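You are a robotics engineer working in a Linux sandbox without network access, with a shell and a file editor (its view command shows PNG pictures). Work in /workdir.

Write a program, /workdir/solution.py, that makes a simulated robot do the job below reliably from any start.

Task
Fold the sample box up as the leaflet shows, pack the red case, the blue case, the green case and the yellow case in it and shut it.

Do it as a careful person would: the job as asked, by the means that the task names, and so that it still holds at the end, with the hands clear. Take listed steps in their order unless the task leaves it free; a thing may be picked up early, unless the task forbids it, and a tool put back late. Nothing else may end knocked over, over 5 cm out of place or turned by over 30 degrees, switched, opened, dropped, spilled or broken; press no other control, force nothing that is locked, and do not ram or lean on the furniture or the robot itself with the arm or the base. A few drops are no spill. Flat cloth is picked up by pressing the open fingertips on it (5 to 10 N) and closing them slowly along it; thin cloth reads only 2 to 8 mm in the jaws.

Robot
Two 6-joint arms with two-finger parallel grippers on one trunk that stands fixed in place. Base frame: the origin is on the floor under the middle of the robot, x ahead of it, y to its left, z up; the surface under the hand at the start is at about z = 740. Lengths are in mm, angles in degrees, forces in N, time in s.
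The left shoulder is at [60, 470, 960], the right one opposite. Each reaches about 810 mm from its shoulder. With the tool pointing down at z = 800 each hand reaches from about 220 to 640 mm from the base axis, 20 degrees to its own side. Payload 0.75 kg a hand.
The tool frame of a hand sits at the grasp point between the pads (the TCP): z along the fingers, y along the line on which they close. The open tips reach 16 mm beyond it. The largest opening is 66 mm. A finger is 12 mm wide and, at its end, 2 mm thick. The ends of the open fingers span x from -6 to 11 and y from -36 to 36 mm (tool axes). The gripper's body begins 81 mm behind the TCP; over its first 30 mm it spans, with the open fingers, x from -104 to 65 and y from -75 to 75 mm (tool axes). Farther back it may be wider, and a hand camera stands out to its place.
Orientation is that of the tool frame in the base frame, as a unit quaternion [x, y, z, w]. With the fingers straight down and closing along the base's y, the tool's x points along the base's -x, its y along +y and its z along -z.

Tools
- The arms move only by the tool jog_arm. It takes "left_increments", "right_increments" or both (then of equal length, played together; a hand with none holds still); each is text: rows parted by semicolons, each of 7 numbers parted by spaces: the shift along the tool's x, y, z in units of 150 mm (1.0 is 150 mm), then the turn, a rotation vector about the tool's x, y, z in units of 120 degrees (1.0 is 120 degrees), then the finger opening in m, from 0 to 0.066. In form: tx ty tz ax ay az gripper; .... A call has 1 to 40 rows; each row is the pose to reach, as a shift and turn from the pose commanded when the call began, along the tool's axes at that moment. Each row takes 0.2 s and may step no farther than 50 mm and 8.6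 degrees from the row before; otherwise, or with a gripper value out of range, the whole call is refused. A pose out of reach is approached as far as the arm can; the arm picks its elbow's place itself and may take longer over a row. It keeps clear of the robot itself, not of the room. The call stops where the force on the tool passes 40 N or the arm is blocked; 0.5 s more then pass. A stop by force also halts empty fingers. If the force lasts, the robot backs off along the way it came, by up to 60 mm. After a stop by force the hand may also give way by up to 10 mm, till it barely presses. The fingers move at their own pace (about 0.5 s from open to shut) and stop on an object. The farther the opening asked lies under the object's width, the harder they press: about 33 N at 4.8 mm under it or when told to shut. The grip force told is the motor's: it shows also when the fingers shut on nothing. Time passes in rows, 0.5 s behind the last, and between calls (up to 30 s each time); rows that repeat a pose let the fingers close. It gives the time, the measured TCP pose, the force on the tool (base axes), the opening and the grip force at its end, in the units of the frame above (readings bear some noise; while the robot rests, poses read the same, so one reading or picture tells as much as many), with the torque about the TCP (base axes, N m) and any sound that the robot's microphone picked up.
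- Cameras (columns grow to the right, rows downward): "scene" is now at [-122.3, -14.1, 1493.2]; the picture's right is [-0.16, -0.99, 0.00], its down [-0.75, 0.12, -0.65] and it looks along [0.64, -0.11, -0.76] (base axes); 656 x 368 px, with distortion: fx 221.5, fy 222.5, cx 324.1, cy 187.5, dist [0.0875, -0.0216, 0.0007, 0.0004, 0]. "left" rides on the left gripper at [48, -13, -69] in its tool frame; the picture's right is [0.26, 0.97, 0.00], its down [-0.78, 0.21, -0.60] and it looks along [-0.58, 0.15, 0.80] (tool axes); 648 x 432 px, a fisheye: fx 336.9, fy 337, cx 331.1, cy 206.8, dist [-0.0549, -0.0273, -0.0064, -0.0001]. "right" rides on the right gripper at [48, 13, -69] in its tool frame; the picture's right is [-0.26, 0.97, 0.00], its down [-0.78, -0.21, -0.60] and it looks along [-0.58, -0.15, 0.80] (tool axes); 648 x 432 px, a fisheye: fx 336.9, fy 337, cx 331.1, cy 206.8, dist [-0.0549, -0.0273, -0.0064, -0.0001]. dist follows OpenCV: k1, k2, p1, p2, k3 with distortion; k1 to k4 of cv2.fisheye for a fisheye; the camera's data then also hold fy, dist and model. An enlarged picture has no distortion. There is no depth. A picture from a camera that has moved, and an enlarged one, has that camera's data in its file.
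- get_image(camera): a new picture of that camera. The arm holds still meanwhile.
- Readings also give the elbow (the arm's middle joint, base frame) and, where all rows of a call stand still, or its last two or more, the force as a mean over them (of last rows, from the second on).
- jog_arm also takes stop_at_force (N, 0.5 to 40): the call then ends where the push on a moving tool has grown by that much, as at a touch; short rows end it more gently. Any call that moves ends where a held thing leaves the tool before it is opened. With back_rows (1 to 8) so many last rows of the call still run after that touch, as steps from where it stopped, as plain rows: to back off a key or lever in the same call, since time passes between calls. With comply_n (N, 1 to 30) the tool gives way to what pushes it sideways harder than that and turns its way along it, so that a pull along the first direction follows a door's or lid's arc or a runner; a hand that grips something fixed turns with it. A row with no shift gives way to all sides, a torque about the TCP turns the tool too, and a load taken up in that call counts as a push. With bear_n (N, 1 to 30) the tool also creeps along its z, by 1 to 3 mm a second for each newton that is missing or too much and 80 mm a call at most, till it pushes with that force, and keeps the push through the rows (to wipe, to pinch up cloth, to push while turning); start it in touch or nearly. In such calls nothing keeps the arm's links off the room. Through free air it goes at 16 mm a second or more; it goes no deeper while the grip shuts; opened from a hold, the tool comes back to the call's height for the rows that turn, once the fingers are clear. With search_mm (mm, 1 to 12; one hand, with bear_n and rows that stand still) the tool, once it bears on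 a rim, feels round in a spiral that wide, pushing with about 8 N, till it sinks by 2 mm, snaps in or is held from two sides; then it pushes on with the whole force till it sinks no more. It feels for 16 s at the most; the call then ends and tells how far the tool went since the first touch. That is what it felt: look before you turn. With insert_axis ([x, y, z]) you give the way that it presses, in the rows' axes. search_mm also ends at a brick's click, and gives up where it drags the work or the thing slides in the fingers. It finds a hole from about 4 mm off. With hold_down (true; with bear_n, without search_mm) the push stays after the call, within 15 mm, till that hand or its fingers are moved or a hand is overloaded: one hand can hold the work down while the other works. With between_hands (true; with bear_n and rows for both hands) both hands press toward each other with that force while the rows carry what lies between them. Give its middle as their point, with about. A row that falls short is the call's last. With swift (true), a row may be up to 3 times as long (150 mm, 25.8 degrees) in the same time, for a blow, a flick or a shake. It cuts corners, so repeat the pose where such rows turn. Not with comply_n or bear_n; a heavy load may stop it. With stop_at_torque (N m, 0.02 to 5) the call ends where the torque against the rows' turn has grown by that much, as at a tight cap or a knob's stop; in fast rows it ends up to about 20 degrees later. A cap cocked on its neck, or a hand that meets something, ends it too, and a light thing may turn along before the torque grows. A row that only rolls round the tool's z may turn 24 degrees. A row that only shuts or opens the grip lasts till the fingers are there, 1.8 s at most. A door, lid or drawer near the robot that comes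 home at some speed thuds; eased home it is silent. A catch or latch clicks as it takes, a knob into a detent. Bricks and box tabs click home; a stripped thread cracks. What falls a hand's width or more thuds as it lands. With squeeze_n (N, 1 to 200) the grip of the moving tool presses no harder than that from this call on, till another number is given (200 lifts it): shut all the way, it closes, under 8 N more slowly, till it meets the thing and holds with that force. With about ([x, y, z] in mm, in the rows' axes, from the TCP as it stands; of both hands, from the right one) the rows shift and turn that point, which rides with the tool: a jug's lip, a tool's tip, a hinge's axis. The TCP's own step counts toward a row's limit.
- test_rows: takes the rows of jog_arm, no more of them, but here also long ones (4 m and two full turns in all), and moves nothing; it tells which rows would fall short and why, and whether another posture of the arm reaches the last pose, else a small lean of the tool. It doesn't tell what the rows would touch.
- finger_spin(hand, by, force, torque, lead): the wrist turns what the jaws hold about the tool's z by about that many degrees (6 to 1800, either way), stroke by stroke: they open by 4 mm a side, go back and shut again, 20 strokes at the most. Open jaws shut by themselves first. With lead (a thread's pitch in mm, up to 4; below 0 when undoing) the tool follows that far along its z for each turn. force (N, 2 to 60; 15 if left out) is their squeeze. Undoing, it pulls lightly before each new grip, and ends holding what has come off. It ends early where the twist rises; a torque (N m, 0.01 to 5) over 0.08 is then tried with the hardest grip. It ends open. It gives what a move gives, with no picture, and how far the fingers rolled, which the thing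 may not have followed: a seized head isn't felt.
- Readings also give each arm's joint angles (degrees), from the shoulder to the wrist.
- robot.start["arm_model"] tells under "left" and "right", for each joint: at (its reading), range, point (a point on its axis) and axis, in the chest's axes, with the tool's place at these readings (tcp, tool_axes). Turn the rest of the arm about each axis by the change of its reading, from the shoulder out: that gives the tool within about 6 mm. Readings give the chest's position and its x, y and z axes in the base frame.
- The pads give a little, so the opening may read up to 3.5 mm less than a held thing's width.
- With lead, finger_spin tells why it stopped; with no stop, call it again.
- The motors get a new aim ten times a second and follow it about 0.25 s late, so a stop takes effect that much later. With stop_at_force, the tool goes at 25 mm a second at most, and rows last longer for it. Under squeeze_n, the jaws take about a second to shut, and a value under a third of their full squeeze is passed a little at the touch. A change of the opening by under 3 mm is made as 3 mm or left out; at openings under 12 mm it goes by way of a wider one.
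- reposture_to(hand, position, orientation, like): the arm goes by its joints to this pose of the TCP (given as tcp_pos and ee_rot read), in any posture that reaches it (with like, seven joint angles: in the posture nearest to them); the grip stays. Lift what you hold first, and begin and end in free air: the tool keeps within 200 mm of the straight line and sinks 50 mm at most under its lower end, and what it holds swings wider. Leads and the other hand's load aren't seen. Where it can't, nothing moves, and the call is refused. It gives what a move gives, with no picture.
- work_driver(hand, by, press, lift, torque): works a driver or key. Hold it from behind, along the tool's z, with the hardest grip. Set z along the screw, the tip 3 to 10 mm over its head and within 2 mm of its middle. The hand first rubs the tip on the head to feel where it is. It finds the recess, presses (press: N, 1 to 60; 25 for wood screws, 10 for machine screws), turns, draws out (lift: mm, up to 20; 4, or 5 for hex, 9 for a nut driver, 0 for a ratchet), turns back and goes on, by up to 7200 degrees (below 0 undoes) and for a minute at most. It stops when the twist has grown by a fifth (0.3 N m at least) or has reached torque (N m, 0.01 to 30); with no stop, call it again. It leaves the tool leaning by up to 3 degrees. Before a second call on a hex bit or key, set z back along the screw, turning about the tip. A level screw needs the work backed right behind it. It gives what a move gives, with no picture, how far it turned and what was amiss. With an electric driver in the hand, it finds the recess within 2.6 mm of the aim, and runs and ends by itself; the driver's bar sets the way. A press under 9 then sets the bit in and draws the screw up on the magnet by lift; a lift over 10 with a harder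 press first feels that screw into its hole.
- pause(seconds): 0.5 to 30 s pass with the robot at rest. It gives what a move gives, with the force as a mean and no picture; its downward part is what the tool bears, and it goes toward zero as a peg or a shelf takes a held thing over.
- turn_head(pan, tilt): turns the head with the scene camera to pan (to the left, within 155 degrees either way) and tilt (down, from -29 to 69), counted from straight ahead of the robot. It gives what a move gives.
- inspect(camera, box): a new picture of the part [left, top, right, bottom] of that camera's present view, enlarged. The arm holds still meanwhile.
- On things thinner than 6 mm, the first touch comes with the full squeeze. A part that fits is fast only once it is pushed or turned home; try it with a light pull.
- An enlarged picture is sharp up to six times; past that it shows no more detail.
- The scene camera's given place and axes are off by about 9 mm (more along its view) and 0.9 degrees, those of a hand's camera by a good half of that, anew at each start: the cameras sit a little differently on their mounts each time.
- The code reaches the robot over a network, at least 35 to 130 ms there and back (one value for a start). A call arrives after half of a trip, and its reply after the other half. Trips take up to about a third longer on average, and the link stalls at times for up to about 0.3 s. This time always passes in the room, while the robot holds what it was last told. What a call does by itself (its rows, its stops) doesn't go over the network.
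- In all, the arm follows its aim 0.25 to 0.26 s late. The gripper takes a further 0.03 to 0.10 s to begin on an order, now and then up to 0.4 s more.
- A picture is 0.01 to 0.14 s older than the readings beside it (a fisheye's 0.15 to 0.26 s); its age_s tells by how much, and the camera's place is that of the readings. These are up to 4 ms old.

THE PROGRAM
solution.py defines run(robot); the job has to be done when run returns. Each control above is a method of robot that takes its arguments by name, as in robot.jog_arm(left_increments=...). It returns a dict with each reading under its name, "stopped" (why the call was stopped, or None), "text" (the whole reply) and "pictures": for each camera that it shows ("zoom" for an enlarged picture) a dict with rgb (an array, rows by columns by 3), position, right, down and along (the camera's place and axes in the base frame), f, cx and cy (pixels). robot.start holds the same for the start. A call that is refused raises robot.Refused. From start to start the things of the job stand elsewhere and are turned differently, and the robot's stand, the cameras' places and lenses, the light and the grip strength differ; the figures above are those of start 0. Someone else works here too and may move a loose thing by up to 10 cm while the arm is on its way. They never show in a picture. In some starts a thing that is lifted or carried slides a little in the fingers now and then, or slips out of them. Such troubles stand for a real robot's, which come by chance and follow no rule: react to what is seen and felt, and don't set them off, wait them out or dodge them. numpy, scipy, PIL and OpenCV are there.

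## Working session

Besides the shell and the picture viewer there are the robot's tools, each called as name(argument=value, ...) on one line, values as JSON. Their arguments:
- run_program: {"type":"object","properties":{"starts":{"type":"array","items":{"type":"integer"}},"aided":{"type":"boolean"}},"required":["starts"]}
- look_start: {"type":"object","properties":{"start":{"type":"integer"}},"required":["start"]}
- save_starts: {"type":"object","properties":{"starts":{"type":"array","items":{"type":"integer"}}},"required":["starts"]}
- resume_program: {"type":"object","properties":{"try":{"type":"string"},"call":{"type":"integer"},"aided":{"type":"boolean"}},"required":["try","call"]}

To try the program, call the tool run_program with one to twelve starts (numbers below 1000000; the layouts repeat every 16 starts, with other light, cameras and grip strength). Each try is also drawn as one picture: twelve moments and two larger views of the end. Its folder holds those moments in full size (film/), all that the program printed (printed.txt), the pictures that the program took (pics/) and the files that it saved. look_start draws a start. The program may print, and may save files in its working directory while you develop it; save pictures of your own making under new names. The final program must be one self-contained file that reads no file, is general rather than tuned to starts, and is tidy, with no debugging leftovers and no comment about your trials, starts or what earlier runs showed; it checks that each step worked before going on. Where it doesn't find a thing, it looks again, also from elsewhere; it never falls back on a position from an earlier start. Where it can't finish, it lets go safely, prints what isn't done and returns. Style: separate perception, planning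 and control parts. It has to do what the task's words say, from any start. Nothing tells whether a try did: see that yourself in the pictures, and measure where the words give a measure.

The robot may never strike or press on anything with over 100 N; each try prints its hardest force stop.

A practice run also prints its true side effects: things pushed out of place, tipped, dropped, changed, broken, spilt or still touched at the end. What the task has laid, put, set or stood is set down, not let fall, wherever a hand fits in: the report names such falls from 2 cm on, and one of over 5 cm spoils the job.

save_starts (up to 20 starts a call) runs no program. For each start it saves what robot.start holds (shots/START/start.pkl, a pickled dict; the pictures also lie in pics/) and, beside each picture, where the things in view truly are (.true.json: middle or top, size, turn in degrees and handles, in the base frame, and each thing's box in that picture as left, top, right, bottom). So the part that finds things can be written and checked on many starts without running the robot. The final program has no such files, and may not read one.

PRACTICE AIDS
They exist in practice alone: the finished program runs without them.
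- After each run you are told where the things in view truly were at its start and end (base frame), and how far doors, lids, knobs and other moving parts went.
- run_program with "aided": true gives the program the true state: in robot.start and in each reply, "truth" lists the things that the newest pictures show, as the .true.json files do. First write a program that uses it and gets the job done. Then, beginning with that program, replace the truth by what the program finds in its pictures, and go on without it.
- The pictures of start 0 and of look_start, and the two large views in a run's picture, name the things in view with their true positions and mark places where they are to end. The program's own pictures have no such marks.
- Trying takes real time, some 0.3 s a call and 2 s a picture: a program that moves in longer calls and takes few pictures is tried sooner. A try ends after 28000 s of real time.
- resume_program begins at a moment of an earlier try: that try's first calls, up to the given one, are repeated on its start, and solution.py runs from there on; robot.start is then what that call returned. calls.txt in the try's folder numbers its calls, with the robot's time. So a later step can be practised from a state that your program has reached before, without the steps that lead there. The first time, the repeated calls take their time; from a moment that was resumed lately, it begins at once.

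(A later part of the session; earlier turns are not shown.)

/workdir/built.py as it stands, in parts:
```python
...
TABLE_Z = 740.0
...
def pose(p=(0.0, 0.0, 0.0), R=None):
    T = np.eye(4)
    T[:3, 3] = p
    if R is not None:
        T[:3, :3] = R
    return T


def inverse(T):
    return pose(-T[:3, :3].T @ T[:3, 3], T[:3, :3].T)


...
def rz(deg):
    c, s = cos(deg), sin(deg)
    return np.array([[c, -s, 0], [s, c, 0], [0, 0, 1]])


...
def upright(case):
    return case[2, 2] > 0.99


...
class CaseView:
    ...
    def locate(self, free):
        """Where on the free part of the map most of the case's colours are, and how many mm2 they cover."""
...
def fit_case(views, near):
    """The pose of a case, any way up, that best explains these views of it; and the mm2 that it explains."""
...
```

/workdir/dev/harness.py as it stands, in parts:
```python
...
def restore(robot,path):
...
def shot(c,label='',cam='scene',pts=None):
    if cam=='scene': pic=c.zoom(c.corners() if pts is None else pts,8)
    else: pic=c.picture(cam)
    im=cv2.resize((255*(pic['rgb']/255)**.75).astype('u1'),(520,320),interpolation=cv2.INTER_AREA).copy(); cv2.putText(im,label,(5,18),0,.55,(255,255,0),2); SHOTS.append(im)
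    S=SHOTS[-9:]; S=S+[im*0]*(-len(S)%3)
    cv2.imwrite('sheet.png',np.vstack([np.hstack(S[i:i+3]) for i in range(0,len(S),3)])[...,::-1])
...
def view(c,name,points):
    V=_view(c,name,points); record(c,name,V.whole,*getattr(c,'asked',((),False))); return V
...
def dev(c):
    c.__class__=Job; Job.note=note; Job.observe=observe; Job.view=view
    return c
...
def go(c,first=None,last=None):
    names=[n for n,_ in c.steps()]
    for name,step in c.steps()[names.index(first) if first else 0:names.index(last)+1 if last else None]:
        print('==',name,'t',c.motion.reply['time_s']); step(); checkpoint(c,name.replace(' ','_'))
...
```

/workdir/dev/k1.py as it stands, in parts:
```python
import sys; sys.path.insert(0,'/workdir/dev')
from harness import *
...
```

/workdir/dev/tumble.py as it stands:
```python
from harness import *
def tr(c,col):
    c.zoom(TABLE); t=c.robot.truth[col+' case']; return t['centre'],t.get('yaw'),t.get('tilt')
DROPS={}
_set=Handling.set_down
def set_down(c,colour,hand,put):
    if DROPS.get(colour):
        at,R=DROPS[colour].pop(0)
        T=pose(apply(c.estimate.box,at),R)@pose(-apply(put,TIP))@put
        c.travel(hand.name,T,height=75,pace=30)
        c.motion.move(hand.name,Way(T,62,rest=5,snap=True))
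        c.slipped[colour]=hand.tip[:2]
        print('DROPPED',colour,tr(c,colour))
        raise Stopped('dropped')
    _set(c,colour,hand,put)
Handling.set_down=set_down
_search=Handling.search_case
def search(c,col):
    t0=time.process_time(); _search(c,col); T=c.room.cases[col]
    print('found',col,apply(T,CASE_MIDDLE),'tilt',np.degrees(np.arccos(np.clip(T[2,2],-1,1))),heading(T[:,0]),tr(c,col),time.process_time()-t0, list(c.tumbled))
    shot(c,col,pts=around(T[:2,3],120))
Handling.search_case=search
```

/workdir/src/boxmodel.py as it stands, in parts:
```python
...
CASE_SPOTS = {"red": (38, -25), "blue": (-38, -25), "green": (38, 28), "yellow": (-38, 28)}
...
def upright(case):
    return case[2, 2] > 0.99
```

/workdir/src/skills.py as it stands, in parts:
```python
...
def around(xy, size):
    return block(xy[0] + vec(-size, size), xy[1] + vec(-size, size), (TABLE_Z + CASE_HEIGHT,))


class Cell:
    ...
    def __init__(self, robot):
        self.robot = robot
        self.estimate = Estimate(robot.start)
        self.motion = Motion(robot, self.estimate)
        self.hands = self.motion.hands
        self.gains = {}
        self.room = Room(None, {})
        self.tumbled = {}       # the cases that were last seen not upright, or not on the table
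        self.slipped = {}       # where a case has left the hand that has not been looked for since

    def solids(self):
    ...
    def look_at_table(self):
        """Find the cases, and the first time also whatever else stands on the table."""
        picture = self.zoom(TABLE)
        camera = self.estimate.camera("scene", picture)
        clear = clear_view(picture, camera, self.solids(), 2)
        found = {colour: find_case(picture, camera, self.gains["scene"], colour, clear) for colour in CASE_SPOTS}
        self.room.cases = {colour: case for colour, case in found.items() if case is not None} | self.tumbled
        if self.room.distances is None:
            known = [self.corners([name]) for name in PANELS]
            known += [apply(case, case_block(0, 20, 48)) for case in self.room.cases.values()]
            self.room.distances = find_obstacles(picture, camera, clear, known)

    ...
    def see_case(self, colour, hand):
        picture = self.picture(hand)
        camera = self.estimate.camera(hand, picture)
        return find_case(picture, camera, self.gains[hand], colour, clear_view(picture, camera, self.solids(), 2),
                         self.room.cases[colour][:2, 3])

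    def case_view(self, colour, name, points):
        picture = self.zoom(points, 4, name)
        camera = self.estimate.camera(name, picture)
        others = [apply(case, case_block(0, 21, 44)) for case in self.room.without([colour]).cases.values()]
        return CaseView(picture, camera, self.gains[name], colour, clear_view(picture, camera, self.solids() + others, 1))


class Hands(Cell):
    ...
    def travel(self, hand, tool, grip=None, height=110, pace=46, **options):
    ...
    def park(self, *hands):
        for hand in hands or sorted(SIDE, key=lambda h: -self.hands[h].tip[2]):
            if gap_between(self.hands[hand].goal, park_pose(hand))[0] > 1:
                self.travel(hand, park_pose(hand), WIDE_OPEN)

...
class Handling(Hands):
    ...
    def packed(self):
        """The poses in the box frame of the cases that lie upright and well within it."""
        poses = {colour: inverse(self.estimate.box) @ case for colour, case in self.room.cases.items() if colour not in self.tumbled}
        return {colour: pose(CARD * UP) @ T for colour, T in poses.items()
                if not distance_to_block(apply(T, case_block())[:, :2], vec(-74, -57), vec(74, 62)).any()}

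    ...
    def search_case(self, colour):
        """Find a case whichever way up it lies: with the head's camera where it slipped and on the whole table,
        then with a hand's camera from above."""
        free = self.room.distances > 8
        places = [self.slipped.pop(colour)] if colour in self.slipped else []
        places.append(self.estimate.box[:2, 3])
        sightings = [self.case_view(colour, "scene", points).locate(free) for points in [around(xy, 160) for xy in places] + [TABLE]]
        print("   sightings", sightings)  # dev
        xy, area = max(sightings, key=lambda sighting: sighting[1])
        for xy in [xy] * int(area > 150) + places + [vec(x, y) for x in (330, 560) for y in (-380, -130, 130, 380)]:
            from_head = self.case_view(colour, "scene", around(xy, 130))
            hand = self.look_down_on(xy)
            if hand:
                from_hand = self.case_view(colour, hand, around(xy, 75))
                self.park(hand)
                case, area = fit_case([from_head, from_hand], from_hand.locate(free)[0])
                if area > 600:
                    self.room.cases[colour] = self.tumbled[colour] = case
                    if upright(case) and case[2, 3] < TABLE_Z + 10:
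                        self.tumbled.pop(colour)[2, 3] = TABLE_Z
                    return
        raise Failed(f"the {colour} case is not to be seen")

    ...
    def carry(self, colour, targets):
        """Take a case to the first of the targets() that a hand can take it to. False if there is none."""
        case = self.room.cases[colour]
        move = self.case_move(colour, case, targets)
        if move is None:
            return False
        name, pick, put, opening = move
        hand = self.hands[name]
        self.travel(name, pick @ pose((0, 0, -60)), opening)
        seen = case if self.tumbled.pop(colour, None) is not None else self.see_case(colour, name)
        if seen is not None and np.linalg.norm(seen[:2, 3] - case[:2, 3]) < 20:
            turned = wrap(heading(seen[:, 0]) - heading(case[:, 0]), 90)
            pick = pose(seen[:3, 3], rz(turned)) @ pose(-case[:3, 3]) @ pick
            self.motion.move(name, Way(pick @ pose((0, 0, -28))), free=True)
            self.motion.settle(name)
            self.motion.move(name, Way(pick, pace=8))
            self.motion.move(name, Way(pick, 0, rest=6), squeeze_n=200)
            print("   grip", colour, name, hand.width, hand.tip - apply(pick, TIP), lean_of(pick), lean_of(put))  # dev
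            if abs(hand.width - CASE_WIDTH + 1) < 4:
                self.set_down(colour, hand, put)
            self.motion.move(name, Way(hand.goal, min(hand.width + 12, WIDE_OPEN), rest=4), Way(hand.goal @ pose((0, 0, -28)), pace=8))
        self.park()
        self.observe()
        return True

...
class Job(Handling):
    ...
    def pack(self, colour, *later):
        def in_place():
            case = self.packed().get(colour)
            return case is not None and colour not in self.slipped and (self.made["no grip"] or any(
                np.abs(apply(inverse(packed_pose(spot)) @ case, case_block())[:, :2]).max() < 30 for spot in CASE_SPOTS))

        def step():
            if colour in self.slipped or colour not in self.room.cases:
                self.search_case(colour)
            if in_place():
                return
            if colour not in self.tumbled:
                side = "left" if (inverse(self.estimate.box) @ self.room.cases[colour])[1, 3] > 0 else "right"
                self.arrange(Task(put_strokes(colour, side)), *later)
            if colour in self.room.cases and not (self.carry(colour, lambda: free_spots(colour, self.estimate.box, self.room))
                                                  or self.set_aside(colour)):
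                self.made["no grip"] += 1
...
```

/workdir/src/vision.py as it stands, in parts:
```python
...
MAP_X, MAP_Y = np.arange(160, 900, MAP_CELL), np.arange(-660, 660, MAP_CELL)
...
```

View /workdir/m1.png

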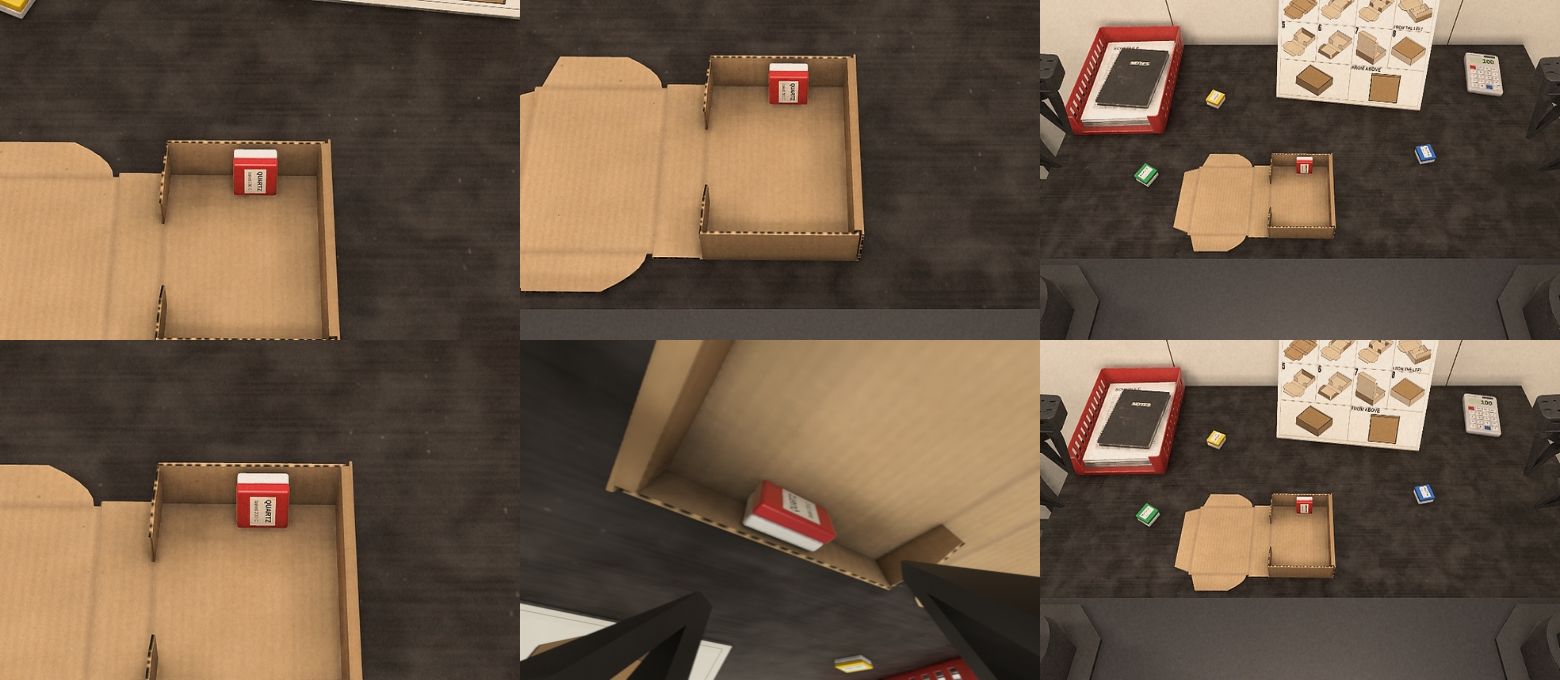

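```bash
cd /workdir; python3 - <<'EOF'
import sys; sys.path.insert(0,'/workdir/dev'); from sub import sub
sub('skills.py',("""                case, area = fit_case([from_head, from_hand], from_hand.locate(free)[0])
""","""                near = np.hypot(MAP_X[:, None] - xy[0], MAP_Y - xy[1]) < 110
                case, area = fit_case([from_head, from_hand], from_hand.locate(free & near)[0])
"""))
EOF
```

```text
(no output)
```

resume_program(try="117_start61", call=460, aided=true)

```text
start 61: the program ran to its end; ended at 1521 s after 469 calls; force stops 0; side effects: none; picture: runs/120_start61/film.png
truly, at the start (base frame, mm): sample box middle [346.0, -18.0, 741.0], turned 5.0 degrees; red case middle [544.0, -477.0, 749.0], turned 180.0 degrees; sample box inside top [346.0, -16.0, 743.0], turned 5.0 degrees; blue case middle [479.0, -336.0, 749.0], turned -168.0 degrees; green case middle [419.0, 388.0, 749.0], turned -29.0 degrees; yellow case middle [660.0, 243.0, 749.0], turned 155.0 degrees; sample box back wall middle [338.0, 81.0, 741.0], turned to -0.0 degrees (shut 90.0, open 0.0); sample box inner wall middle [358.0, -168.0, 741.0], turned to 0.0 degrees (shut 90.0, open 0.0); sample box lid middle [331.0, 175.0, 741.0], turned to 0.0 degrees (shut 90.0, open 0.0); sample box right back ear middle [452.0, 90.0, 741.0], turned to 0.0 degrees (shut 90.0, open 0.0); sample box wall top middle [356.0, -142.0, 741.0], turned to -0.0 degrees (shut 90.0, open 0.0); sample box left back ear middle [225.0, 71.0, 741.0], turned to 0.0 degrees (shut 90.0, open 0.0); sample box front wall middle [354.0, -117.0, 741.0], turned to -0.0 degrees (shut 90.0, open 0.0); sample box right lid wing middle [434.0, 186.0, 741.0], turned to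 0.0 degrees (shut 90.0, open 0.0); sample box left lid wing middle [227.0, 169.0, 741.0], turned to 0.0 degrees (shut 90.0, open 0.0); sample box right side middle [460.0, -9.0, 741.0], turned to 0.0 degrees (shut 90.0, open 0.0)
truly, at the end (base frame, mm): sample box middle [358.0, -6.0, 741.0], turned -1.0 degrees; red case middle [396.0, -33.0, 752.0], turned 90.0 degrees; sample box inside top [358.0, -4.0, 743.0], turned -1.0 degrees; blue case middle [318.0, -33.0, 752.0], turned 89.0 degrees; green case middle [394.0, 17.0, 752.0], turned 179.0 degrees; yellow case middle [318.0, 23.0, 752.0], turned 90.0 degrees; sample box lid flap middle [361.0, 277.0, 742.0], turned to 0.4 degrees (shut 90.0, open 0.0); sample box left lid wing middle [256.0, 191.0, 742.0], turned to 0.5 degrees (shut 90.0, open 0.0); sample box lid middle [360.0, 188.0, 742.0], turned to -0.0 degrees (shut 90.0, open 0.0); sample box right lid wing middle [464.0, 189.0, 742.0], turned to 0.3 degrees (shut 90.0, open 0.0); sample box wall top middle [357.0, -79.0, 787.0], turned to 88.8 degrees (shut 90.0, open 0.0); sample box front wall middle [357.0, -83.0, 764.0], turned to 89.3 degrees (shut 90.0, open 0.0); sample box back wall middle [359.0, 94.0, 741.0], turned to 0.0 degrees (shut 90.0, open 0.0); sample box inner wall middle [357.0, -75.0, 765.0], turned to 90.3 degrees (shut 90.0, open 0.0); sample box left back ear middle [292.0, 67.0, 764.0], turned to 92.6 degrees (shut 90.0, open 0.0); sample box right back ear middle [424.0, 69.0, 763.0], turned to 85.3 degrees (shut 90.0, open 0.0)
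truly, parts that move: sample box back wall turns from 90 (shut) to 0 (open) degrees: -0 at the start, -0 to -0 on the way, 0 at the end; sample box inner wall turns from 90 (shut) to 0 (open) degrees: 0 at the start, 0 to 90.3 on the way, 90.3 at the end; sample box lid turns from 90 (shut) to 0 (open) degrees: 0 at the start, 0 to 0 on the way, -0 at the end; sample box right back ear turns from 90 (shut) to 0 (open) degrees: 0 at the start, 0 to 85.3 on the way, 85.3 at the end; sample box wall top turns from 90 (shut) to 0 (open) degrees: -0 at the start, -0 to 88.8 on the way, 88.8 at the end; sample box left back ear turns from 90 (shut) to 0 (open) degrees: 0 at the start, 0 to 92.7 on the way, 92.6 at the end; sample box front wall turns from 90 (shut) to 0 (open) degrees: -0 at the start, -0 to 89.3 on the way, 89.3 at the end; sample box right lid wing turns from 90 (shut) to 0 (open) degrees: 0 at the start, 0 to 0.3 on the way, 0.3 at the end
```

```bash
cd /workdir; grep -v '^sync' runs/120_start61/out.txt | sed 's/np.float32//g; s/array//g' | cut -c1-200
```

```text
== red t 781.4
   grip red right 40.0 [2.2 0.9 2.8] 0.0 0.0
DROPPED red ([428.0, -15.0, 763.0], 180.0, 90)
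   STOP dropped
   sightings [(([432., -12.]), (3472.5234)), (([432., -12.]), (3516.0059)), (([432., -12.]), (3242.7117))]
   fit [431.  -12.    0.  270.5  90. ] 1498.55
found red [431.  -12.  760.5] tilt 90.0 -89.5 ([428.0, -15.0, 763.0], 180.0, 90) 1.22 ['red']
   grip red right 40.0 [0.7 1.5 1.4] 50.0 40.0
   put 40.0 [ 0.6 -2.1  0.5] [-1.2 -0.3  4.5]
   grip red right 40.0 [-0.4 -0.3  0. ] 0.0 0.0
   put 40.0 [-0.3 -1.1 -1.3] [-0.2 -0.6  6.1]
CHECKPOINT red call 531
== blue t 902.0
   grip blue right 40.0 [0.  0.9 0.8] 0.0 0.0
DROPPED blue ([325.0, -16.0, 752.0], -90.0, 180)
   STOP dropped
   sightings [(([320., -12.]), (1891.2781)), (([320., -12.]), (1906.7949)), (([324., -12.]), (1656.1765))]
   fit [244. -48.   0. 269. 120.] 63.09
   fit [225.  -52.    0.   88.5 180. ] 416.24
   fit [326.  -13.   -3.   88.5 180. ] 1510.26
found blue [326. -13. 752.] tilt 180.0 88.5 ([325.0, -16.0, 752.0], -90.0, 180) 3.57 ['blue']
   grip blue right 40.0 [0.9 1.4 2.8] 0.0 0.0
   put 40.0 [-0.5 -2.4 -0.7] [-1.1 -1.9  6.6]
   sightings [(([ 160., -660.]), (0.0)), (([ 368., -292.]), (2234.0784))]
   fit [ 380.  -300.     0.    88.5  180. ] 1587.55
found blue [ 380. -300.  749.] tilt 180.0 88.5 ([377.0, -304.0, 749.0], -90.0, 180) 1.06 ['blue']
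   grip blue right 40.0 [-1.3 -0.7 -0.3] 50.0 40.0
   put 40.0 [0.6 1.3 0.6] [-2.3 -2.   6.9]
   sightings [(([ 160., -660.]), (0.0)), (([ 380., -300.]), (2732.247))]
   fit [ 377. -301.    0.  179.   90.] 1432.65
found blue [ 377.  -301.   760.5] tilt 90.0 179.0 ([377.0, -303.0, 760.0], 90.0, 87) 1.01 ['blue']
   grip blue right 40.0 [1.5 2.6 3.5] 50.0 40.0
   put 40.0 [ 0.2 -0.   0.6] [-2.6 -2.1  8.6]
   grip blue right 40.0 [ 1.5 -0.4 -0.7] 0.0 0.0
   put 40.0 [-0.9 -2.5 -3.7] [-0.1 -0.4  5.7]
CHECKPOINT blue call 676
== green t 1139.3
   grip green left 40.0 [ 0.3  1.3 -0. ] 0.0 0.0
DROPPED green ([377.0, 46.0, 752.0], -8.0, 180)
   STOP dropped
   sightings [(([372.,  48.]), (1922.1582)), (([372.,  48.]), (1875.9648)), (([380.,  48.]), (1659.9054))]
   fit [381.   48.   -1.   83.5 180. ] 1343.19
found green [381.  48. 750.] tilt 180.0 83.5 ([377.0, 46.0, 752.0], -8.0, 180) 0.92 ['green']
   grip green right 40.0 [1.2 1.3 0.8] 10.0 10.0
   put 40.0 [-0.4  0.4  0.1] [-1.4 -0.6  7.2]
   sightings [(([ 160., -660.]), (0.0)), (([ 368., -292.]), (2363.512))]
   fit [ 377. -300.    0.    0.  180.] 1775.24
found green [ 377. -300.  749.] tilt 180.0 0.0 ([377.0, -303.0, 749.0], 0.0, 179) 0.82 ['green']
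   grip green right 40.0 [ 0.1  0.7 -1.1] 50.0 40.0
   STOP stopped in row 4 (right hand): the held thing left the tool; the commanded pose is now the measured one
   sightings [(([ 388., -264.]), (2415.8154)), (([ 388., -256.]), (1664.1707)), (([ 388., -264.]), (2020.302))]
   fit [ 316.  -243.     0.    63.5  232.5] 209.21
   fit [ 400. -269.    0.    0.  180.] 1710.45
found green [ 400. -269.  749.] tilt 180.0 0.0 ([398.0, -273.0, 749.0], 1.0, 180) 1.97 ['green']
   grip green right 40.0 [-0.3  0.9  0.5] 50.0 40.0
   STOP stopped in row 7 (right hand): the held thing left the tool; the commanded pose is now the measured one
   sightings [(([ 444., -264.]), (2482.7515)), (([ 444., -260.]), (1965.0786)), (([ 448., -264.]), (2193.339))]
   fit [ 457.  -271.     0.    31.5  180. ] 1809.46
found green [ 457. -271.  749.] tilt 180.0 31.5 ([457.0, -275.0, 749.0], -148.0, 180) 0.93 ['green']
   grip green right 40.0 [1.2 1.  1.6] 50.0 40.0
   put 40.0 [-1.2 -0.5 -2.8] [-1.7 -1.5  1.1]
   sightings [(([ 160., -660.]), (0.0)), (([ 380., -300.]), (2349.5564))]
   fit [ 378. -297.    0.    0.   90.] 1371.1
found green [ 378.  -297.   760.5] tilt 90.0 0.0 ([377.0, -301.0, 760.0], -180.0, 87) 1.11 ['green']
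   grip green right 40.0 [ 0.3  1.1 -0.6] 40.0 50.0
   put 40.0 [ 1.1  2.  -1.6] [-0.8 -1.1  4.5]
   grip green right 40.0 [-1.3  0.2 -0.9] 10.0 10.0
   put 40.0 [-2.2 -4.1 -2.2] [-1.2 -2.1  4.2]
CHECKPOINT green call 874
== yellow t 1448.5
   grip yellow left 40.0 [ 1.1 -0.2  0.1] 20.0 20.0
DROPPED yellow ([328.0, 162.0, 752.0], 89.0, 0)
   STOP dropped
   sightings [(([328., 164.]), (3993.938)), (([328., 164.]), (3956.3467)), (([328., 164.]), (4024.232))]
   fit [330. 164.   1.   0.   0.] 2362.76
found yellow [330. 164. 749.] tilt 0.0 0.0 ([328.0, 162.0, 752.0], 89.0, 0) 0.75 []
   grip yellow left 40.0 [ 0.7 -1.8 -1.1] 0.0 0.0
   put 40.0 [-2.4  3.2 -4.5] [ 0.1 -0.2  1.6]
CHECKPOINT yellow call 924
== checking the cases t 1517.9
CHECKPOINT checking_the_cases call 924
red ([396.0, -33.0, 752.0], 90.0, 0) [397.3 -30.1 740. ]
blue ([318.0, -33.0, 752.0], 89.0, 0) [319.7 -29.9 740. ]
green ([394.0, 17.0, 752.0], 179.0, 0) [396.3  19.4 740. ]
yellow ([318.0, 23.0, 752.0], 90.0, 0) [321.2  26.4 740. ]
CHECKPOINT end call 929
```

View /workdir/runs/120_start61/sheet.png

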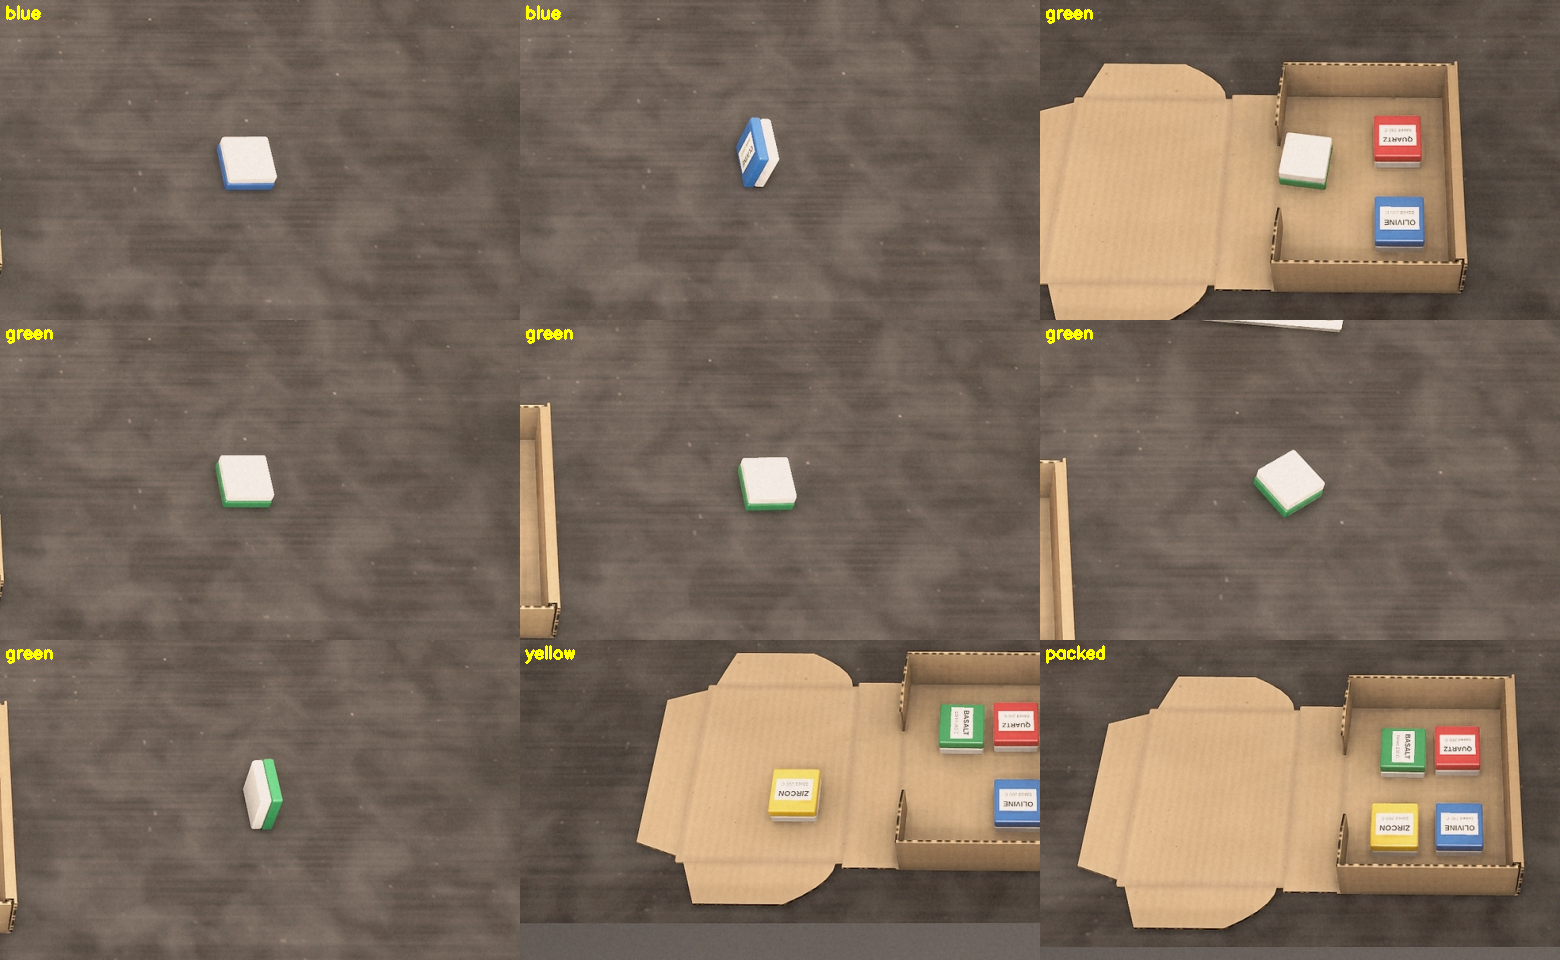

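```bash
cd /workdir; python3 - <<'EOF'
import sys; sys.path.insert(0,'/workdir/dev'); from sub import sub
sub('skills.py',
("""                from_hand = self.case_view(colour, hand, around(xy, 75))
                self.park(hand)
                near = np.hypot(MAP_X[:, None] - xy[0], MAP_Y - xy[1]) < 110
                case, area = fit_case([from_head, from_hand], from_hand.locate(free & near)[0])
""","""                views = [from_head, self.case_view(colour, hand, around(xy, 75))]
                self.park(hand)
                near = np.hypot(MAP_X[:, None] - xy[0], MAP_Y - xy[1]) < 110
                case, area = max((fit_case(views, view.locate(free & near)[0]) for view in views), key=lambda fit: fit[1])
"""),
("""        self.slipped = {}       # where a case has left the hand that has not been looked for since
""","""        self.astray = {}        # where a case that has to be looked for has left the hand
"""),
("""            if abs(hand.width - CASE_WIDTH + 1) < 4:
                self.set_down(colour, hand, put)
""","""            if abs(hand.width - CASE_WIDTH + 1) < 4:
                self.set_down(colour, hand, put)
                if not upright(put @ inverse(planned) @ case):
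                    self.astray[colour] = hand.tip[:2]
"""),
("""        name, pick, put, opening = move
        hand = self.hands[name]
        self.travel(name, pick @ pose((0, 0, -60)), opening)
""","""        name, planned, put, opening = move
        hand = self.hands[name]
        self.travel(name, planned @ pose((0, 0, -60)), opening)
"""),
("pose(-case[:3, 3]) @ pick","pose(-case[:3, 3]) @ planned"),
("""            if colour in self.slipped or colour not in self.room.cases:
                self.search_case(colour)
            if in_place():
                return
""","""            if colour in self.astray:
                self.search_case(colour)
            elif colour not in self.room.cases:
                return self.search_case(colour)
"""),
)
s=open('src/skills.py').read().replace('self.slipped','self.astray'); open('src/skills.py','w').write(s)
for f in ('dev/harness.py','dev/tumble.py'):
    s=open(f).read().replace('slipped','astray'); open(f,'w').write(s)
EOF
grep -n "astray" src/skills.py; cat src/track.py
```

```text
27:        self.astray = {}        # where a case that has to be looked for has left the hand
236:        places = [self.astray.pop(colour)] if colour in self.astray else []
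288:                    self.astray[colour] = hand.tip[:2]
302:            self.astray[colour] = hand.tip[:2]
364:            if self.astray:
365:                self.search_case(next(iter(self.astray)))
549:            return case is not None and colour not in self.astray and (self.made["no grip"] or any(
553:            if colour in self.astray:
from vision import *


def make_corners():
    """All corners of the outlines at both faces of the card: their panel's number and place, and for
    each side of an outline its corner numbers, its outward normal and the hinge that it lies on, if any."""
    panel, corners, sides = [], [], []
    for number, (name, (parent, _, _, outline)) in enumerate(PANELS.items()):
        first, count = len(corners), len(outline)
        corners += [(*p, z) for z in (0, CARD) for p in outline]
        panel += [number] * 2 * count
        for i in range(count):
            j = (i + 1) % count
            middle, n = (outline[i] + outline[j]) / 2, unit(outline[j] - outline[i])[::-1] * (1, -1)
            n = -n if inside_polygon(outline, middle + 0.3 * n) else n
            beside = [other for other in PANELS if inside_polygon(PANELS[other][3], middle + 1.8 * n)]
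            hinge = next((name if other == parent else other for other in beside if other == parent or PANELS[other][0] == name), None)
            sides.append((number, first + vec(i, j, j + count, i + count).astype(int), (*n, 0), hinge))
    return np.array(panel), np.array(corners), sides


CORNER_PANEL, CORNER_AT, SIDES = make_corners()
SIDE_PANEL, SIDE_CORNERS, SIDE_NORMAL = (np.array([side[k] for side in SIDES]) for k in range(3))
FIRST_CORNER = np.searchsorted(CORNER_PANEL, range(len(PANELS) + 1))
SIDES_OF = [np.flatnonzero(SIDE_PANEL == k) for k in range(len(PANELS))]


def painting_order(points, pixels, stack, facing):
    """The panels from the hindmost on. facing: for each, 1 if its inner face is seen, else -1."""
    first = FIRST_CORNER[:-1]
    height = (points @ stack[:, :3, 2].T - (stack[:, :3, 2] * stack[:, :3, 3]).sum(1) - CARD / 2) * facing
    behind, before = np.maximum.reduceat(height, first) < 3.2, np.minimum.reduceat(height, first) > -3.2
    low, high = np.minimum.reduceat(pixels, first), np.maximum.reduceat(pixels, first)
    hides = ~behind & ~before.T & (low[:, None] < high).all(2) & (high[:, None] > low).all(2)
    order, left = [], list(np.argsort(-np.add.reduceat(points[:, 2], first) / np.diff(FIRST_CORNER)))
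    count = hides.sum(1)
    while left:
        order.append(min(left, key=count.__getitem__))
        left.remove(order[-1])
        count = count - hides[:, order[-1]]
    return order


def draw_box(picture, to_camera, angles, shape, scale):
    """An image with two channels: where the picture would show card, and where edges."""
    stack = to_camera @ np.array(list(panel_poses(angles).values()))
    points = np.einsum("nij,nj->ni", stack[CORNER_PANEL, :3, :3], CORNER_AT) + stack[CORNER_PANEL, :3, 3]
    pixels = np.rint(((project(picture, points) + 0.5) * scale - 0.5) * 16).astype(np.int32)
    facing = -np.sign((stack[:, :3, 2] * points[FIRST_CORNER[:-1]]).sum(1))
    turned = (np.einsum("nij,nj->ni", stack[SIDE_PANEL, :3, :3], SIDE_NORMAL) * points[SIDE_CORNERS[:, 0]]).sum(1) < 0
    image = np.zeros((*shape, 2), np.uint8)
    for k in painting_order(points, pixels, stack, facing):
        near = slice(2, 4) if facing[k] > 0 else slice(0, 2)
        cv2.fillPoly(image, [pixels[SIDE_CORNERS[SIDES_OF[k], 3 * (facing[k] > 0)]]], (255, 0), cv2.LINE_8, 4)
        for i in SIDES_OF[k]:
            hinge = SIDES[i][3]
            edge = 255 if hinge is None else min(abs(angles[hinge]), 90) * (0.7 if facing[k] > 0 else 1.8)
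            if turned[i]:
                cv2.fillConvexPoly(image, pixels[SIDE_CORNERS[i]], (255, 255 * (hinge is None)), cv2.LINE_8, 4)
            if edge > 20:
                cv2.line(image, *pixels[SIDE_CORNERS[i, near]].tolist(), (255, edge), 1, cv2.LINE_8, 4)
        if k == 0 and facing[0] > 0:
            for slot in SLOTS:
                at = project(picture, apply(stack[0], np.c_[slot, np.full(4, CARD)]))
                cv2.fillConvexPoly(image, np.rint(((at + 0.5) * scale - 0.5) * 16).astype(np.int32), (0, 255), cv2.LINE_8, 4)
    return image


def card_evidence(rgb, clear):
    """For each pixel, how much it speaks for card, and for an edge."""
    rgb = cv2.GaussianBlur(rgb.astype("f4"), (0, 0), 0.6)
    hue, saturation, value = cv2.split(cv2.cvtColor(rgb, cv2.COLOR_RGB2HSV))
    brown = (np.abs(hue - 31) < 15) & (saturation < 0.7)
    card = value[brown & (saturation > 0.34) & (clear > 0)]
    if len(card) < 500:
        return np.zeros((*clear.shape, 2), "f4")
    lit, around = np.percentile(card, 85), np.ones((5, 5))
    other = ((value > 0.55 * lit) & (saturation < 0.25)) | ((value > 0.35 * lit) & (saturation > 0.33) & ~brown)
    tone = (rgb[..., 0] - rgb[..., 2]) / lit
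    least = np.percentile(tone[clear > 0], 20) + 0.05
    low, high = cv2.erode(tone, around), cv2.dilate(tone, around)
    card = np.where(low < least, (tone - np.maximum(least, low + 0.3 * (high - low))) / np.maximum((high - low) / 3, 0.03), 1)
    slope = np.hypot(cv2.Sobel(value, -1, 1, 0), cv2.Sobel(value, -1, 0, 1)) / 8 / (cv2.dilate(value, around) + 0.3 * lit)
    evidence = np.dstack([np.where(other, -0.7, np.clip(card, -1, 1)), 3 * (slope / (slope + 0.05) - 0.3)])
    return (evidence * clear[..., None]).astype("f4")


# A state of the fit: the box's x, y and yaw, its hinge angles, and for each hand how its camera is off its reading.
FOLDS = slice(3, 3 + len(HINGES))
OFFSET = {hand: slice(FOLDS.stop + 6 * k, FOLDS.stop + 6 * k + 6) for k, hand in enumerate(SIDE)}
AXES = np.eye(FOLDS.stop + 12)
HINGE_RANGE = {hinge: (-30, 140) if "ear" in hinge else (-1, 125) for hinge in HINGES}


def folding(**degrees):
    return sum(AXES[3 + HINGES.index(hinge)] * value for hinge, value in degrees.items())


def with_angles(state, angles):
    return state + folding(**{hinge: angle - state @ folding(**{hinge: 1}) for hinge, angle in angles.items()})


def state_corners(state):
    """The corners of the box in the base frame."""
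    poses = panel_poses(dict(zip(HINGES, state[FOLDS])))
    return apply(on_table(*state[:3]), fold_points(poses, CORNER_PANEL, CORNER_AT))


BOX_STEPS = [AXES[0], AXES[1], 0.4 * AXES[2], 0.4 * AXES[2] + 0.6 * AXES[0]]
HINGE_STEPS = ([folding(**{hinge: 0.4 if hinge in ("back", "lid") else 1.3}) for hinge in HINGES]
               + [folding(front=1, top=-1), folding(top=4, inner=-4), folding(back=1, lid=-1.3), folding(lid=0.4, flap=-1.5)])
OFFSET_COST = np.r_[np.zeros(FOLDS.stop), [0, 0, 15, 0, 0, 1000] * 2]
LOWEST, HIGHEST = (vec(*[bound] * 3, *(HINGE_RANGE[hinge][k] for hinge in HINGES), *[bound] * 12) for k, bound in enumerate((-1e4, 1e4)))


class View:
    """A picture of the box, as evidence at full and at half size."""

    def __init__(self, name, picture, camera, gains, clear, points):
        self.name, self.camera, self.scores = name, camera, {}
        pixels = project(picture, apply(inverse(camera), points))
        left, top = np.clip(pixels.min(0) - 30, 0, np.array(clear.shape[::-1]) - 40).astype(int)
        width, height = 2 * (np.maximum(np.minimum(pixels.max(0) + 30, clear.shape[::-1]) - (left, top), 40).astype(int) // 2)
        part = np.s_[top:top + height, left:left + width]
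        self.picture = dict(picture, cx=picture["cx"] - left, cy=picture["cy"] - top)
        self.evidence = {1: card_evidence(picture["rgb"] * gains, clear)[part] / 255}
        self.evidence[0.5] = 4 * cv2.resize(self.evidence[1], None, fx=0.5, fy=0.5, interpolation=cv2.INTER_AREA)

    def draw(self, state, scale=1):
        camera = self.camera @ nudge(state[OFFSET[self.name]]) if self.name in OFFSET else self.camera
        return draw_box(self.picture, inverse(camera) @ on_table(*state[:3]), dict(zip(HINGES, state[FOLDS])),
                        self.evidence[scale].shape[:2], scale)

    def score(self, state, scale):
        key = (scale, *state[:FOLDS.stop], *state[OFFSET.get(self.name, slice(0))])
        if key not in self.scores:
            self.scores[key] = np.dot(self.draw(state, scale).ravel().astype("f4"), self.evidence[scale].ravel())
        return self.scores[key]


class BoxFit:
    """Finds the state of the box whose drawings agree best with the views."""

    def __init__(self, views, before):
        self.views, self.before = views, before
        offsets = [AXES[OFFSET[view.name]] for view in views if view.name in OFFSET]
        self.aim_steps = [step for axes in offsets for step in 0.12 * axes[3:5]]
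        self.range_steps = [step for axes in offsets for step in (2 * axes[2], 0.3 * axes[5])]

    def score(self, state, scale):
        change = np.minimum(3 * np.abs(state - self.before)[FOLDS], 100).sum()
        return sum(view.score(state, scale) for view in self.views) - change - state ** 2 @ OFFSET_COST

    def climb(self, state, steps, sizes, scale):
        best = self.score(state, scale)
        for size, step in itertools.product(sizes, steps):
            for sign in (size, -size):
                start = best
                while True:
                    trial = np.clip(state + sign * step, LOWEST, HIGHEST)
                    score = self.score(trial, scale)
                    if score <= best:
                        break
                    state, best = trial, score
                if best > start:
                    break
        return state

    def best(self, states):
        return max(states, key=lambda state: self.score(state, 0.5))

    def aim(self, state):
        """The same state, with the hands' cameras set so that they show the box where it is."""
        state = self.climb(state, self.aim_steps, (6, 3, 1.5), 0.5)
        return self.climb(state, self.aim_steps + self.range_steps, (1.5, 0.8, 0.4), 1)

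    def place(self, state):
        """The same box where it lies now."""
        state = self.climb(state, BOX_STEPS, (24, 8, 3), 0.5)
        return self.climb(state, self.aim_steps + BOX_STEPS, (1.5, 0.8, 0.4), 1)

    def solve(self, guesses, hinges):
        state = self.best([self.climb(guess, BOX_STEPS, (24, 8, 3), 0.5) for guess in guesses])
        state = self.climb(state, self.aim_steps + BOX_STEPS, (3, 1.5), 0.5)
        for hinge in hinges:
            state = self.best([state] + [with_angles(state, {hinge: a}) for a in np.arange(*HINGE_RANGE[hinge], 4)])
        moving = (np.abs(state) > 2) + folding(**dict.fromkeys(hinges, 1))
        steps = [step for step in HINGE_STEPS if np.any(step * moving)] + self.aim_steps + BOX_STEPS + self.range_steps
        return self.climb(self.climb(state, steps, (3, 1.5), 0.5), steps, (1.5, 0.8, 0.8, 0.4, 0.4), 1)


ROLLED = {"front": 89, "top": 89, "inner": 90, "front ear+": 90, "front ear-": 90, "side+": 89, "side-": 89}
LID_IN = {"back": 89, "back ear+": 90, "back ear-": 90, "wing+": 91, "wing-": 91}
STAGES = {"side": [20, 80], "ear": [85], "wing": [22, 95], "flap": [22, 65],
          "front": [dict(front=0, top=8, inner=4), dict(front=48, top=52, inner=10), dict(front=70, top=60, inner=60), ROLLED],
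          "back": [dict(back=6, lid=0), dict(back=40, lid=0), dict(back=55, lid=45), dict(LID_IN, lid=68), dict(LID_IN, lid=92, flap=84)]}


def likely_states(state, hinge):
    """The state as it was, and as work on a hinge may have left it."""
    stages = next((stages for key, stages in STAGES.items() if hinge.rstrip("+-").endswith(key)), [])
    return [state] + [with_angles(state, stage if isinstance(stage, dict) else {hinge: stage}) for stage in stages]
```

```bash
cd /workdir; python3 - <<'EOF'
import sys; sys.path.insert(0,'/workdir/dev'); from sub import sub
sub('skills.py',
("""        self.tumbled = {}       # the cases that were last seen not upright, or not on the table
""","""        self.searched = {}      # the poses of cases that a search has found, until they are taken
"""),
("""        self.room.cases = {colour: case for colour, case in found.items() if case is not None} | self.tumbled
""","""        self.room.cases = self.searched | {colour: case for colour, case in found.items()
                                           if case is not None and lies_flat(self.searched.get(colour, case))}
"""),
("if colour not in self.tumbled}","if lies_flat(case)}"),
("""                    self.room.cases[colour] = self.tumbled[colour] = case
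                    if upright(case) and case[2, 3] < TABLE_Z + 10:
                        self.tumbled.pop(colour)[2, 3] = TABLE_Z
""","""                    if lies_flat(case):
                        case[2, 3] = TABLE_Z
                    self.room.cases[colour] = self.searched[colour] = case
"""),
("seen = case if self.tumbled.pop(colour, None) is not None else self.see_case(colour, name)","seen = self.searched.pop(colour) if colour in self.searched else self.see_case(colour, name)"),
("            if colour not in self.tumbled:\n","            if lies_flat(self.room.cases[colour]):\n"),
)
sub('boxmodel.py',("""    return case[2, 2] > 0.99
""","""    return case[2, 2] > 0.99


def lies_flat(case):
    return upright(case) and case[2, 3] < TABLE_Z + 10
"""))
for f in ('dev/harness.py','dev/tumble.py'):
    s=open(f).read().replace('tumbled','searched'); open(f,'w').write(s)
EOF
grep -n "tumbled\|TABLE_Z =" src/*.py; python3 build.py; cat > solution.py <<'EOF'
import sys; sys.path.insert(0,'/workdir/dev')
from tumble import *
@guarded
def run(robot):
    c=dev(restore(robot,'117_start61/cp_front.pkl'))
    DROPS['red']=[((30,-66,66),np.eye(3))]
    DROPS['blue']=[((20,-20,45),np.eye(3))]
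    DROPS['green']=[((62,76,64),np.eye(3))]
    DROPS['yellow']=[((0,0,45),rz(30))]
    go(c,'red','checking the cases')
    for col in CASE_SPOTS: print(col,tr(c,col),c.room.cases[col][:3,3])
    shot(c,'packed')
EOF
```

```text
src/geom.py:17:TABLE_Z = 740.0
unused: []
unknown: []
2595 lines; longest 144
```

resume_program(try="117_start61", call=460, aided=true)

```text
start 61: the program ran to its end; ended at 860 s after 66 calls; force stops 0; side effects: red case was let fall 5 cm into its place; picture: runs/121_start61/film.png
truly, at the start (base frame, mm): sample box middle [346.0, -18.0, 741.0], turned 5.0 degrees; red case middle [544.0, -477.0, 749.0], turned 180.0 degrees; sample box inside top [346.0, -16.0, 743.0], turned 5.0 degrees; blue case middle [479.0, -336.0, 749.0], turned -168.0 degrees; green case middle [419.0, 388.0, 749.0], turned -29.0 degrees; yellow case middle [660.0, 243.0, 749.0], turned 155.0 degrees; sample box back wall middle [338.0, 81.0, 741.0], turned to -0.0 degrees (shut 90.0, open 0.0); sample box inner wall middle [358.0, -168.0, 741.0], turned to 0.0 degrees (shut 90.0, open 0.0); sample box lid middle [331.0, 175.0, 741.0], turned to 0.0 degrees (shut 90.0, open 0.0); sample box right back ear middle [452.0, 90.0, 741.0], turned to 0.0 degrees (shut 90.0, open 0.0); sample box wall top middle [356.0, -142.0, 741.0], turned to -0.0 degrees (shut 90.0, open 0.0); sample box left back ear middle [225.0, 71.0, 741.0], turned to 0.0 degrees (shut 90.0, open 0.0); sample box front wall middle [354.0, -117.0, 741.0], turned to -0.0 degrees (shut 90.0, open 0.0); sample box right lid wing middle [434.0, 186.0, 741.0], turned to 0.0 degrees (shut 90.0, open 0.0); sample box left lid wing middle [227.0, 169.0, 741.0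], turned to 0.0 degrees (shut 90.0, open 0.0); sample box right side middle [460.0, -9.0, 741.0], turned to 0.0 degrees (shut 90.0, open 0.0)
truly, at the end (base frame, mm): sample box middle [358.0, -6.0, 741.0], turned -1.0 degrees; red case middle [383.0, -61.0, 763.0], turned 179.0 degrees; sample box inside top [358.0, -4.0, 743.0], turned -1.0 degrees; blue case middle [479.0, -336.0, 749.0], turned -168.0 degrees; green case middle [419.0, 388.0, 749.0], turned -29.0 degrees; yellow case middle [660.0, 243.0, 749.0], turned 155.0 degrees; sample box lid flap middle [361.0, 277.0, 742.0], turned to 0.4 degrees (shut 90.0, open 0.0); sample box left lid wing middle [256.0, 191.0, 742.0], turned to 0.5 degrees (shut 90.0, open 0.0); sample box lid middle [360.0, 187.0, 742.0], turned to -0.0 degrees (shut 90.0, open 0.0); sample box right lid wing middle [464.0, 189.0, 742.0], turned to 0.3 degrees (shut 90.0, open 0.0); sample box wall top middle [357.0, -79.0, 787.0], turned to 88.8 degrees (shut 90.0, open 0.0); sample box front wall middle [357.0, -83.0, 764.0], turned to 89.3 degrees (shut 90.0, open 0.0); sample box back wall middle [359.0, 93.0, 742.0], turned to 0.0 degrees (shut 90.0, open 0.0); sample box inner wall middle [357.0, -76.0, 765.0], turned to 90.3 degrees (shut 90.0, open 0.0); sample box left back ear middle [292.0, 67.0, 764.0], turned to 92.7 degrees (shut 90.0, open 0.0); sample box right back ear middle [424.0, 69.0, 763.0], turned to 85.3 degrees (shut 90.0, open 0.0)
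truly, parts that move: sample box back wall turns from 90 (shut) to 0 (open) degrees: -0 at the start, -0 to -0 on the way, 0 at the end; sample box inner wall turns from 90 (shut) to 0 (open) degrees: 0 at the start, 0 to 90.3 on the way, 90.3 at the end; sample box lid turns from 90 (shut) to 0 (open) degrees: 0 at the start, 0 to 0 on the way, -0 at the end; sample box right back ear turns from 90 (shut) to 0 (open) degrees: 0 at the start, 0 to 85.3 on the way, 85.3 at the end; sample box wall top turns from 90 (shut) to 0 (open) degrees: -0 at the start, -0 to 88.8 on the way, 88.8 at the end; sample box left back ear turns from 90 (shut) to 0 (open) degrees: 0 at the start, 0 to 92.7 on the way, 92.7 at the end; sample box front wall turns from 90 (shut) to 0 (open) degrees: -0 at the start, -0 to 89.3 on the way, 89.3 at the end; sample box right lid wing turns from 90 (shut) to 0 (open) degrees: 0 at the start, 0 to 0.3 on the way, 0.3 at the end
```

```bash
cd /workdir; grep -v '^sync' runs/121_start61/out.txt | sed 's/np.float32//g; s/array//g' | cut -c1-200 | head -12; grep -n "def case_grip" -A12 src/plan.py; grep -n "CASE_LEANS =" -B2 -A3 src/plan.py; grep -n "def put_strokes" -A16 src/plan.py; grep -n "def case_clearance" -A6 src/plan.py;  grep -n "def hand_points" -A14 src/*.py
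```

```text
== red t 781.4
   grip red right 40.0 [ 2.1 -0.5  0.6] 0.0 0.0
DROPPED red ([383.0, -61.0, 763.0], 179.0, 87)
   STOP dropped
   sightings [(([388., -60.]), (1917.8082)), (([388., -60.]), (1889.8297)), (([768., 384.]), (2426.1392))]
   fit [384. -61.   0. 178.  90.] 746.32
   fit [384. -61.   0. 178.  90.] 746.32
found red [384.  -61.  760.5] tilt 90.0 178.0 ([383.0, -61.0, 763.0], 179.0, 87) 1.61 ['red']
Traceback (most recent call last):
  File "/workdir/dev/harness.py", line 56, in run
    try: f(robot)
         ~^^^^^^^
450:def case_grip(lean):
451-    """The tool in a case's frame, closing along its x."""
452-    return tip_at((0, 0, 5 + TIP_HALF_WIDTH * abs(sin(lean))), leaning(90, lean))
453-
454-
455-def packed_pose(colour):
456-    return pose((*CASE_SPOTS[colour], CARD))
457-
458-
459-def put_strokes(colour, hand):
460-    for lean, yaw in itertools.product(CASE_LEANS[:5], (0, 180)):
461-        T = packed_pose(colour) @ pose(R=rz(yaw)) @ case_grip(lean)
462-        yield Stroke(hand, cost=abs(lean), put=[Way(T, 52)])
445-
446-
447:CASE_LEANS = (0, 10, -10, 20, -20, 30, -30, 40, -40, 50, -50)
448-
449-
450-def case_grip(lean):
459:def put_strokes(colour, hand):
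460-    for lean, yaw in itertools.product(CASE_LEANS[:5], (0, 180)):
461-        T = packed_pose(colour) @ pose(R=rz(yaw)) @ case_grip(lean)
462-        yield Stroke(hand, cost=abs(lean), put=[Way(T, 52)])
463-
464-
465-class Task:
466-    """The ways in which one hand may do a piece of work, and in which the other may hold the box meanwhile.
467-    clear(stroke) tells whether a holder keeps off the box; the arms stay the gap apart."""
468-
469-    def __init__(self, workers, holders=(), clear=lambda stroke: True, gap=22, lever_cost=0.0):
470-        self.workers, self.holders, self.gap, self.lever_cost = list(workers), list(holders), gap, lever_cost
471-        self.clear = functools.cache(clear)
472-        self.apart = functools.cache(hands_apart)
473-
474-    def margins(self, strokes, boxes, room):
475-        return np.array([stroke.margin(boxes, room) for stroke in strokes]).reshape(-1, len(boxes))
58:def case_clearance(points, case):
59-    half = CASE_WIDTH / 2
60-    return distance_to_block(apply(inverse(case), points), vec(-half, -half, 0), vec(half, half, CASE_HEIGHT)).min(initial=np.inf)
61-
62-
63-def outline_of(points, step=12.0):
64-    """Points round the convex hull of points as seen from above."""
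src/plan.py:31:def hand_points(hand, T, opening):
src/plan.py-32-    return apply(T, np.vstack([BODY_POINTS[hand], finger_points(opening, step=12.0)]))
src/plan.py-33-
src/plan.py-34-
src/plan.py-35-def arm_points(hand, T, opening):
src/plan.py-36-    """The hand and, as points on its axis, the forearm."""
src/plan.py-37-    frames = joint_frames(hand, joints_for(hand, T))
src/plan.py-38-    return hand_points(hand, T, opening), np.linspace(frames[2][:3, 3], frames[4][:3, 3], 14)
src/plan.py-39-
src/plan.py-40-
src/plan.py-41-def arms_apart(one, other):
src/plan.py-42-    """Least distance between two arms, as given by arm_points."""
src/plan.py-43-    return min(cKDTree(a).query(b, distance_upper_bound=200)[0].min() - FOREARM_RADIUS * (i + j)
src/plan.py-44-               for i, a in enumerate(one) for j, b in enumerate(other))
src/plan.py-45-
```

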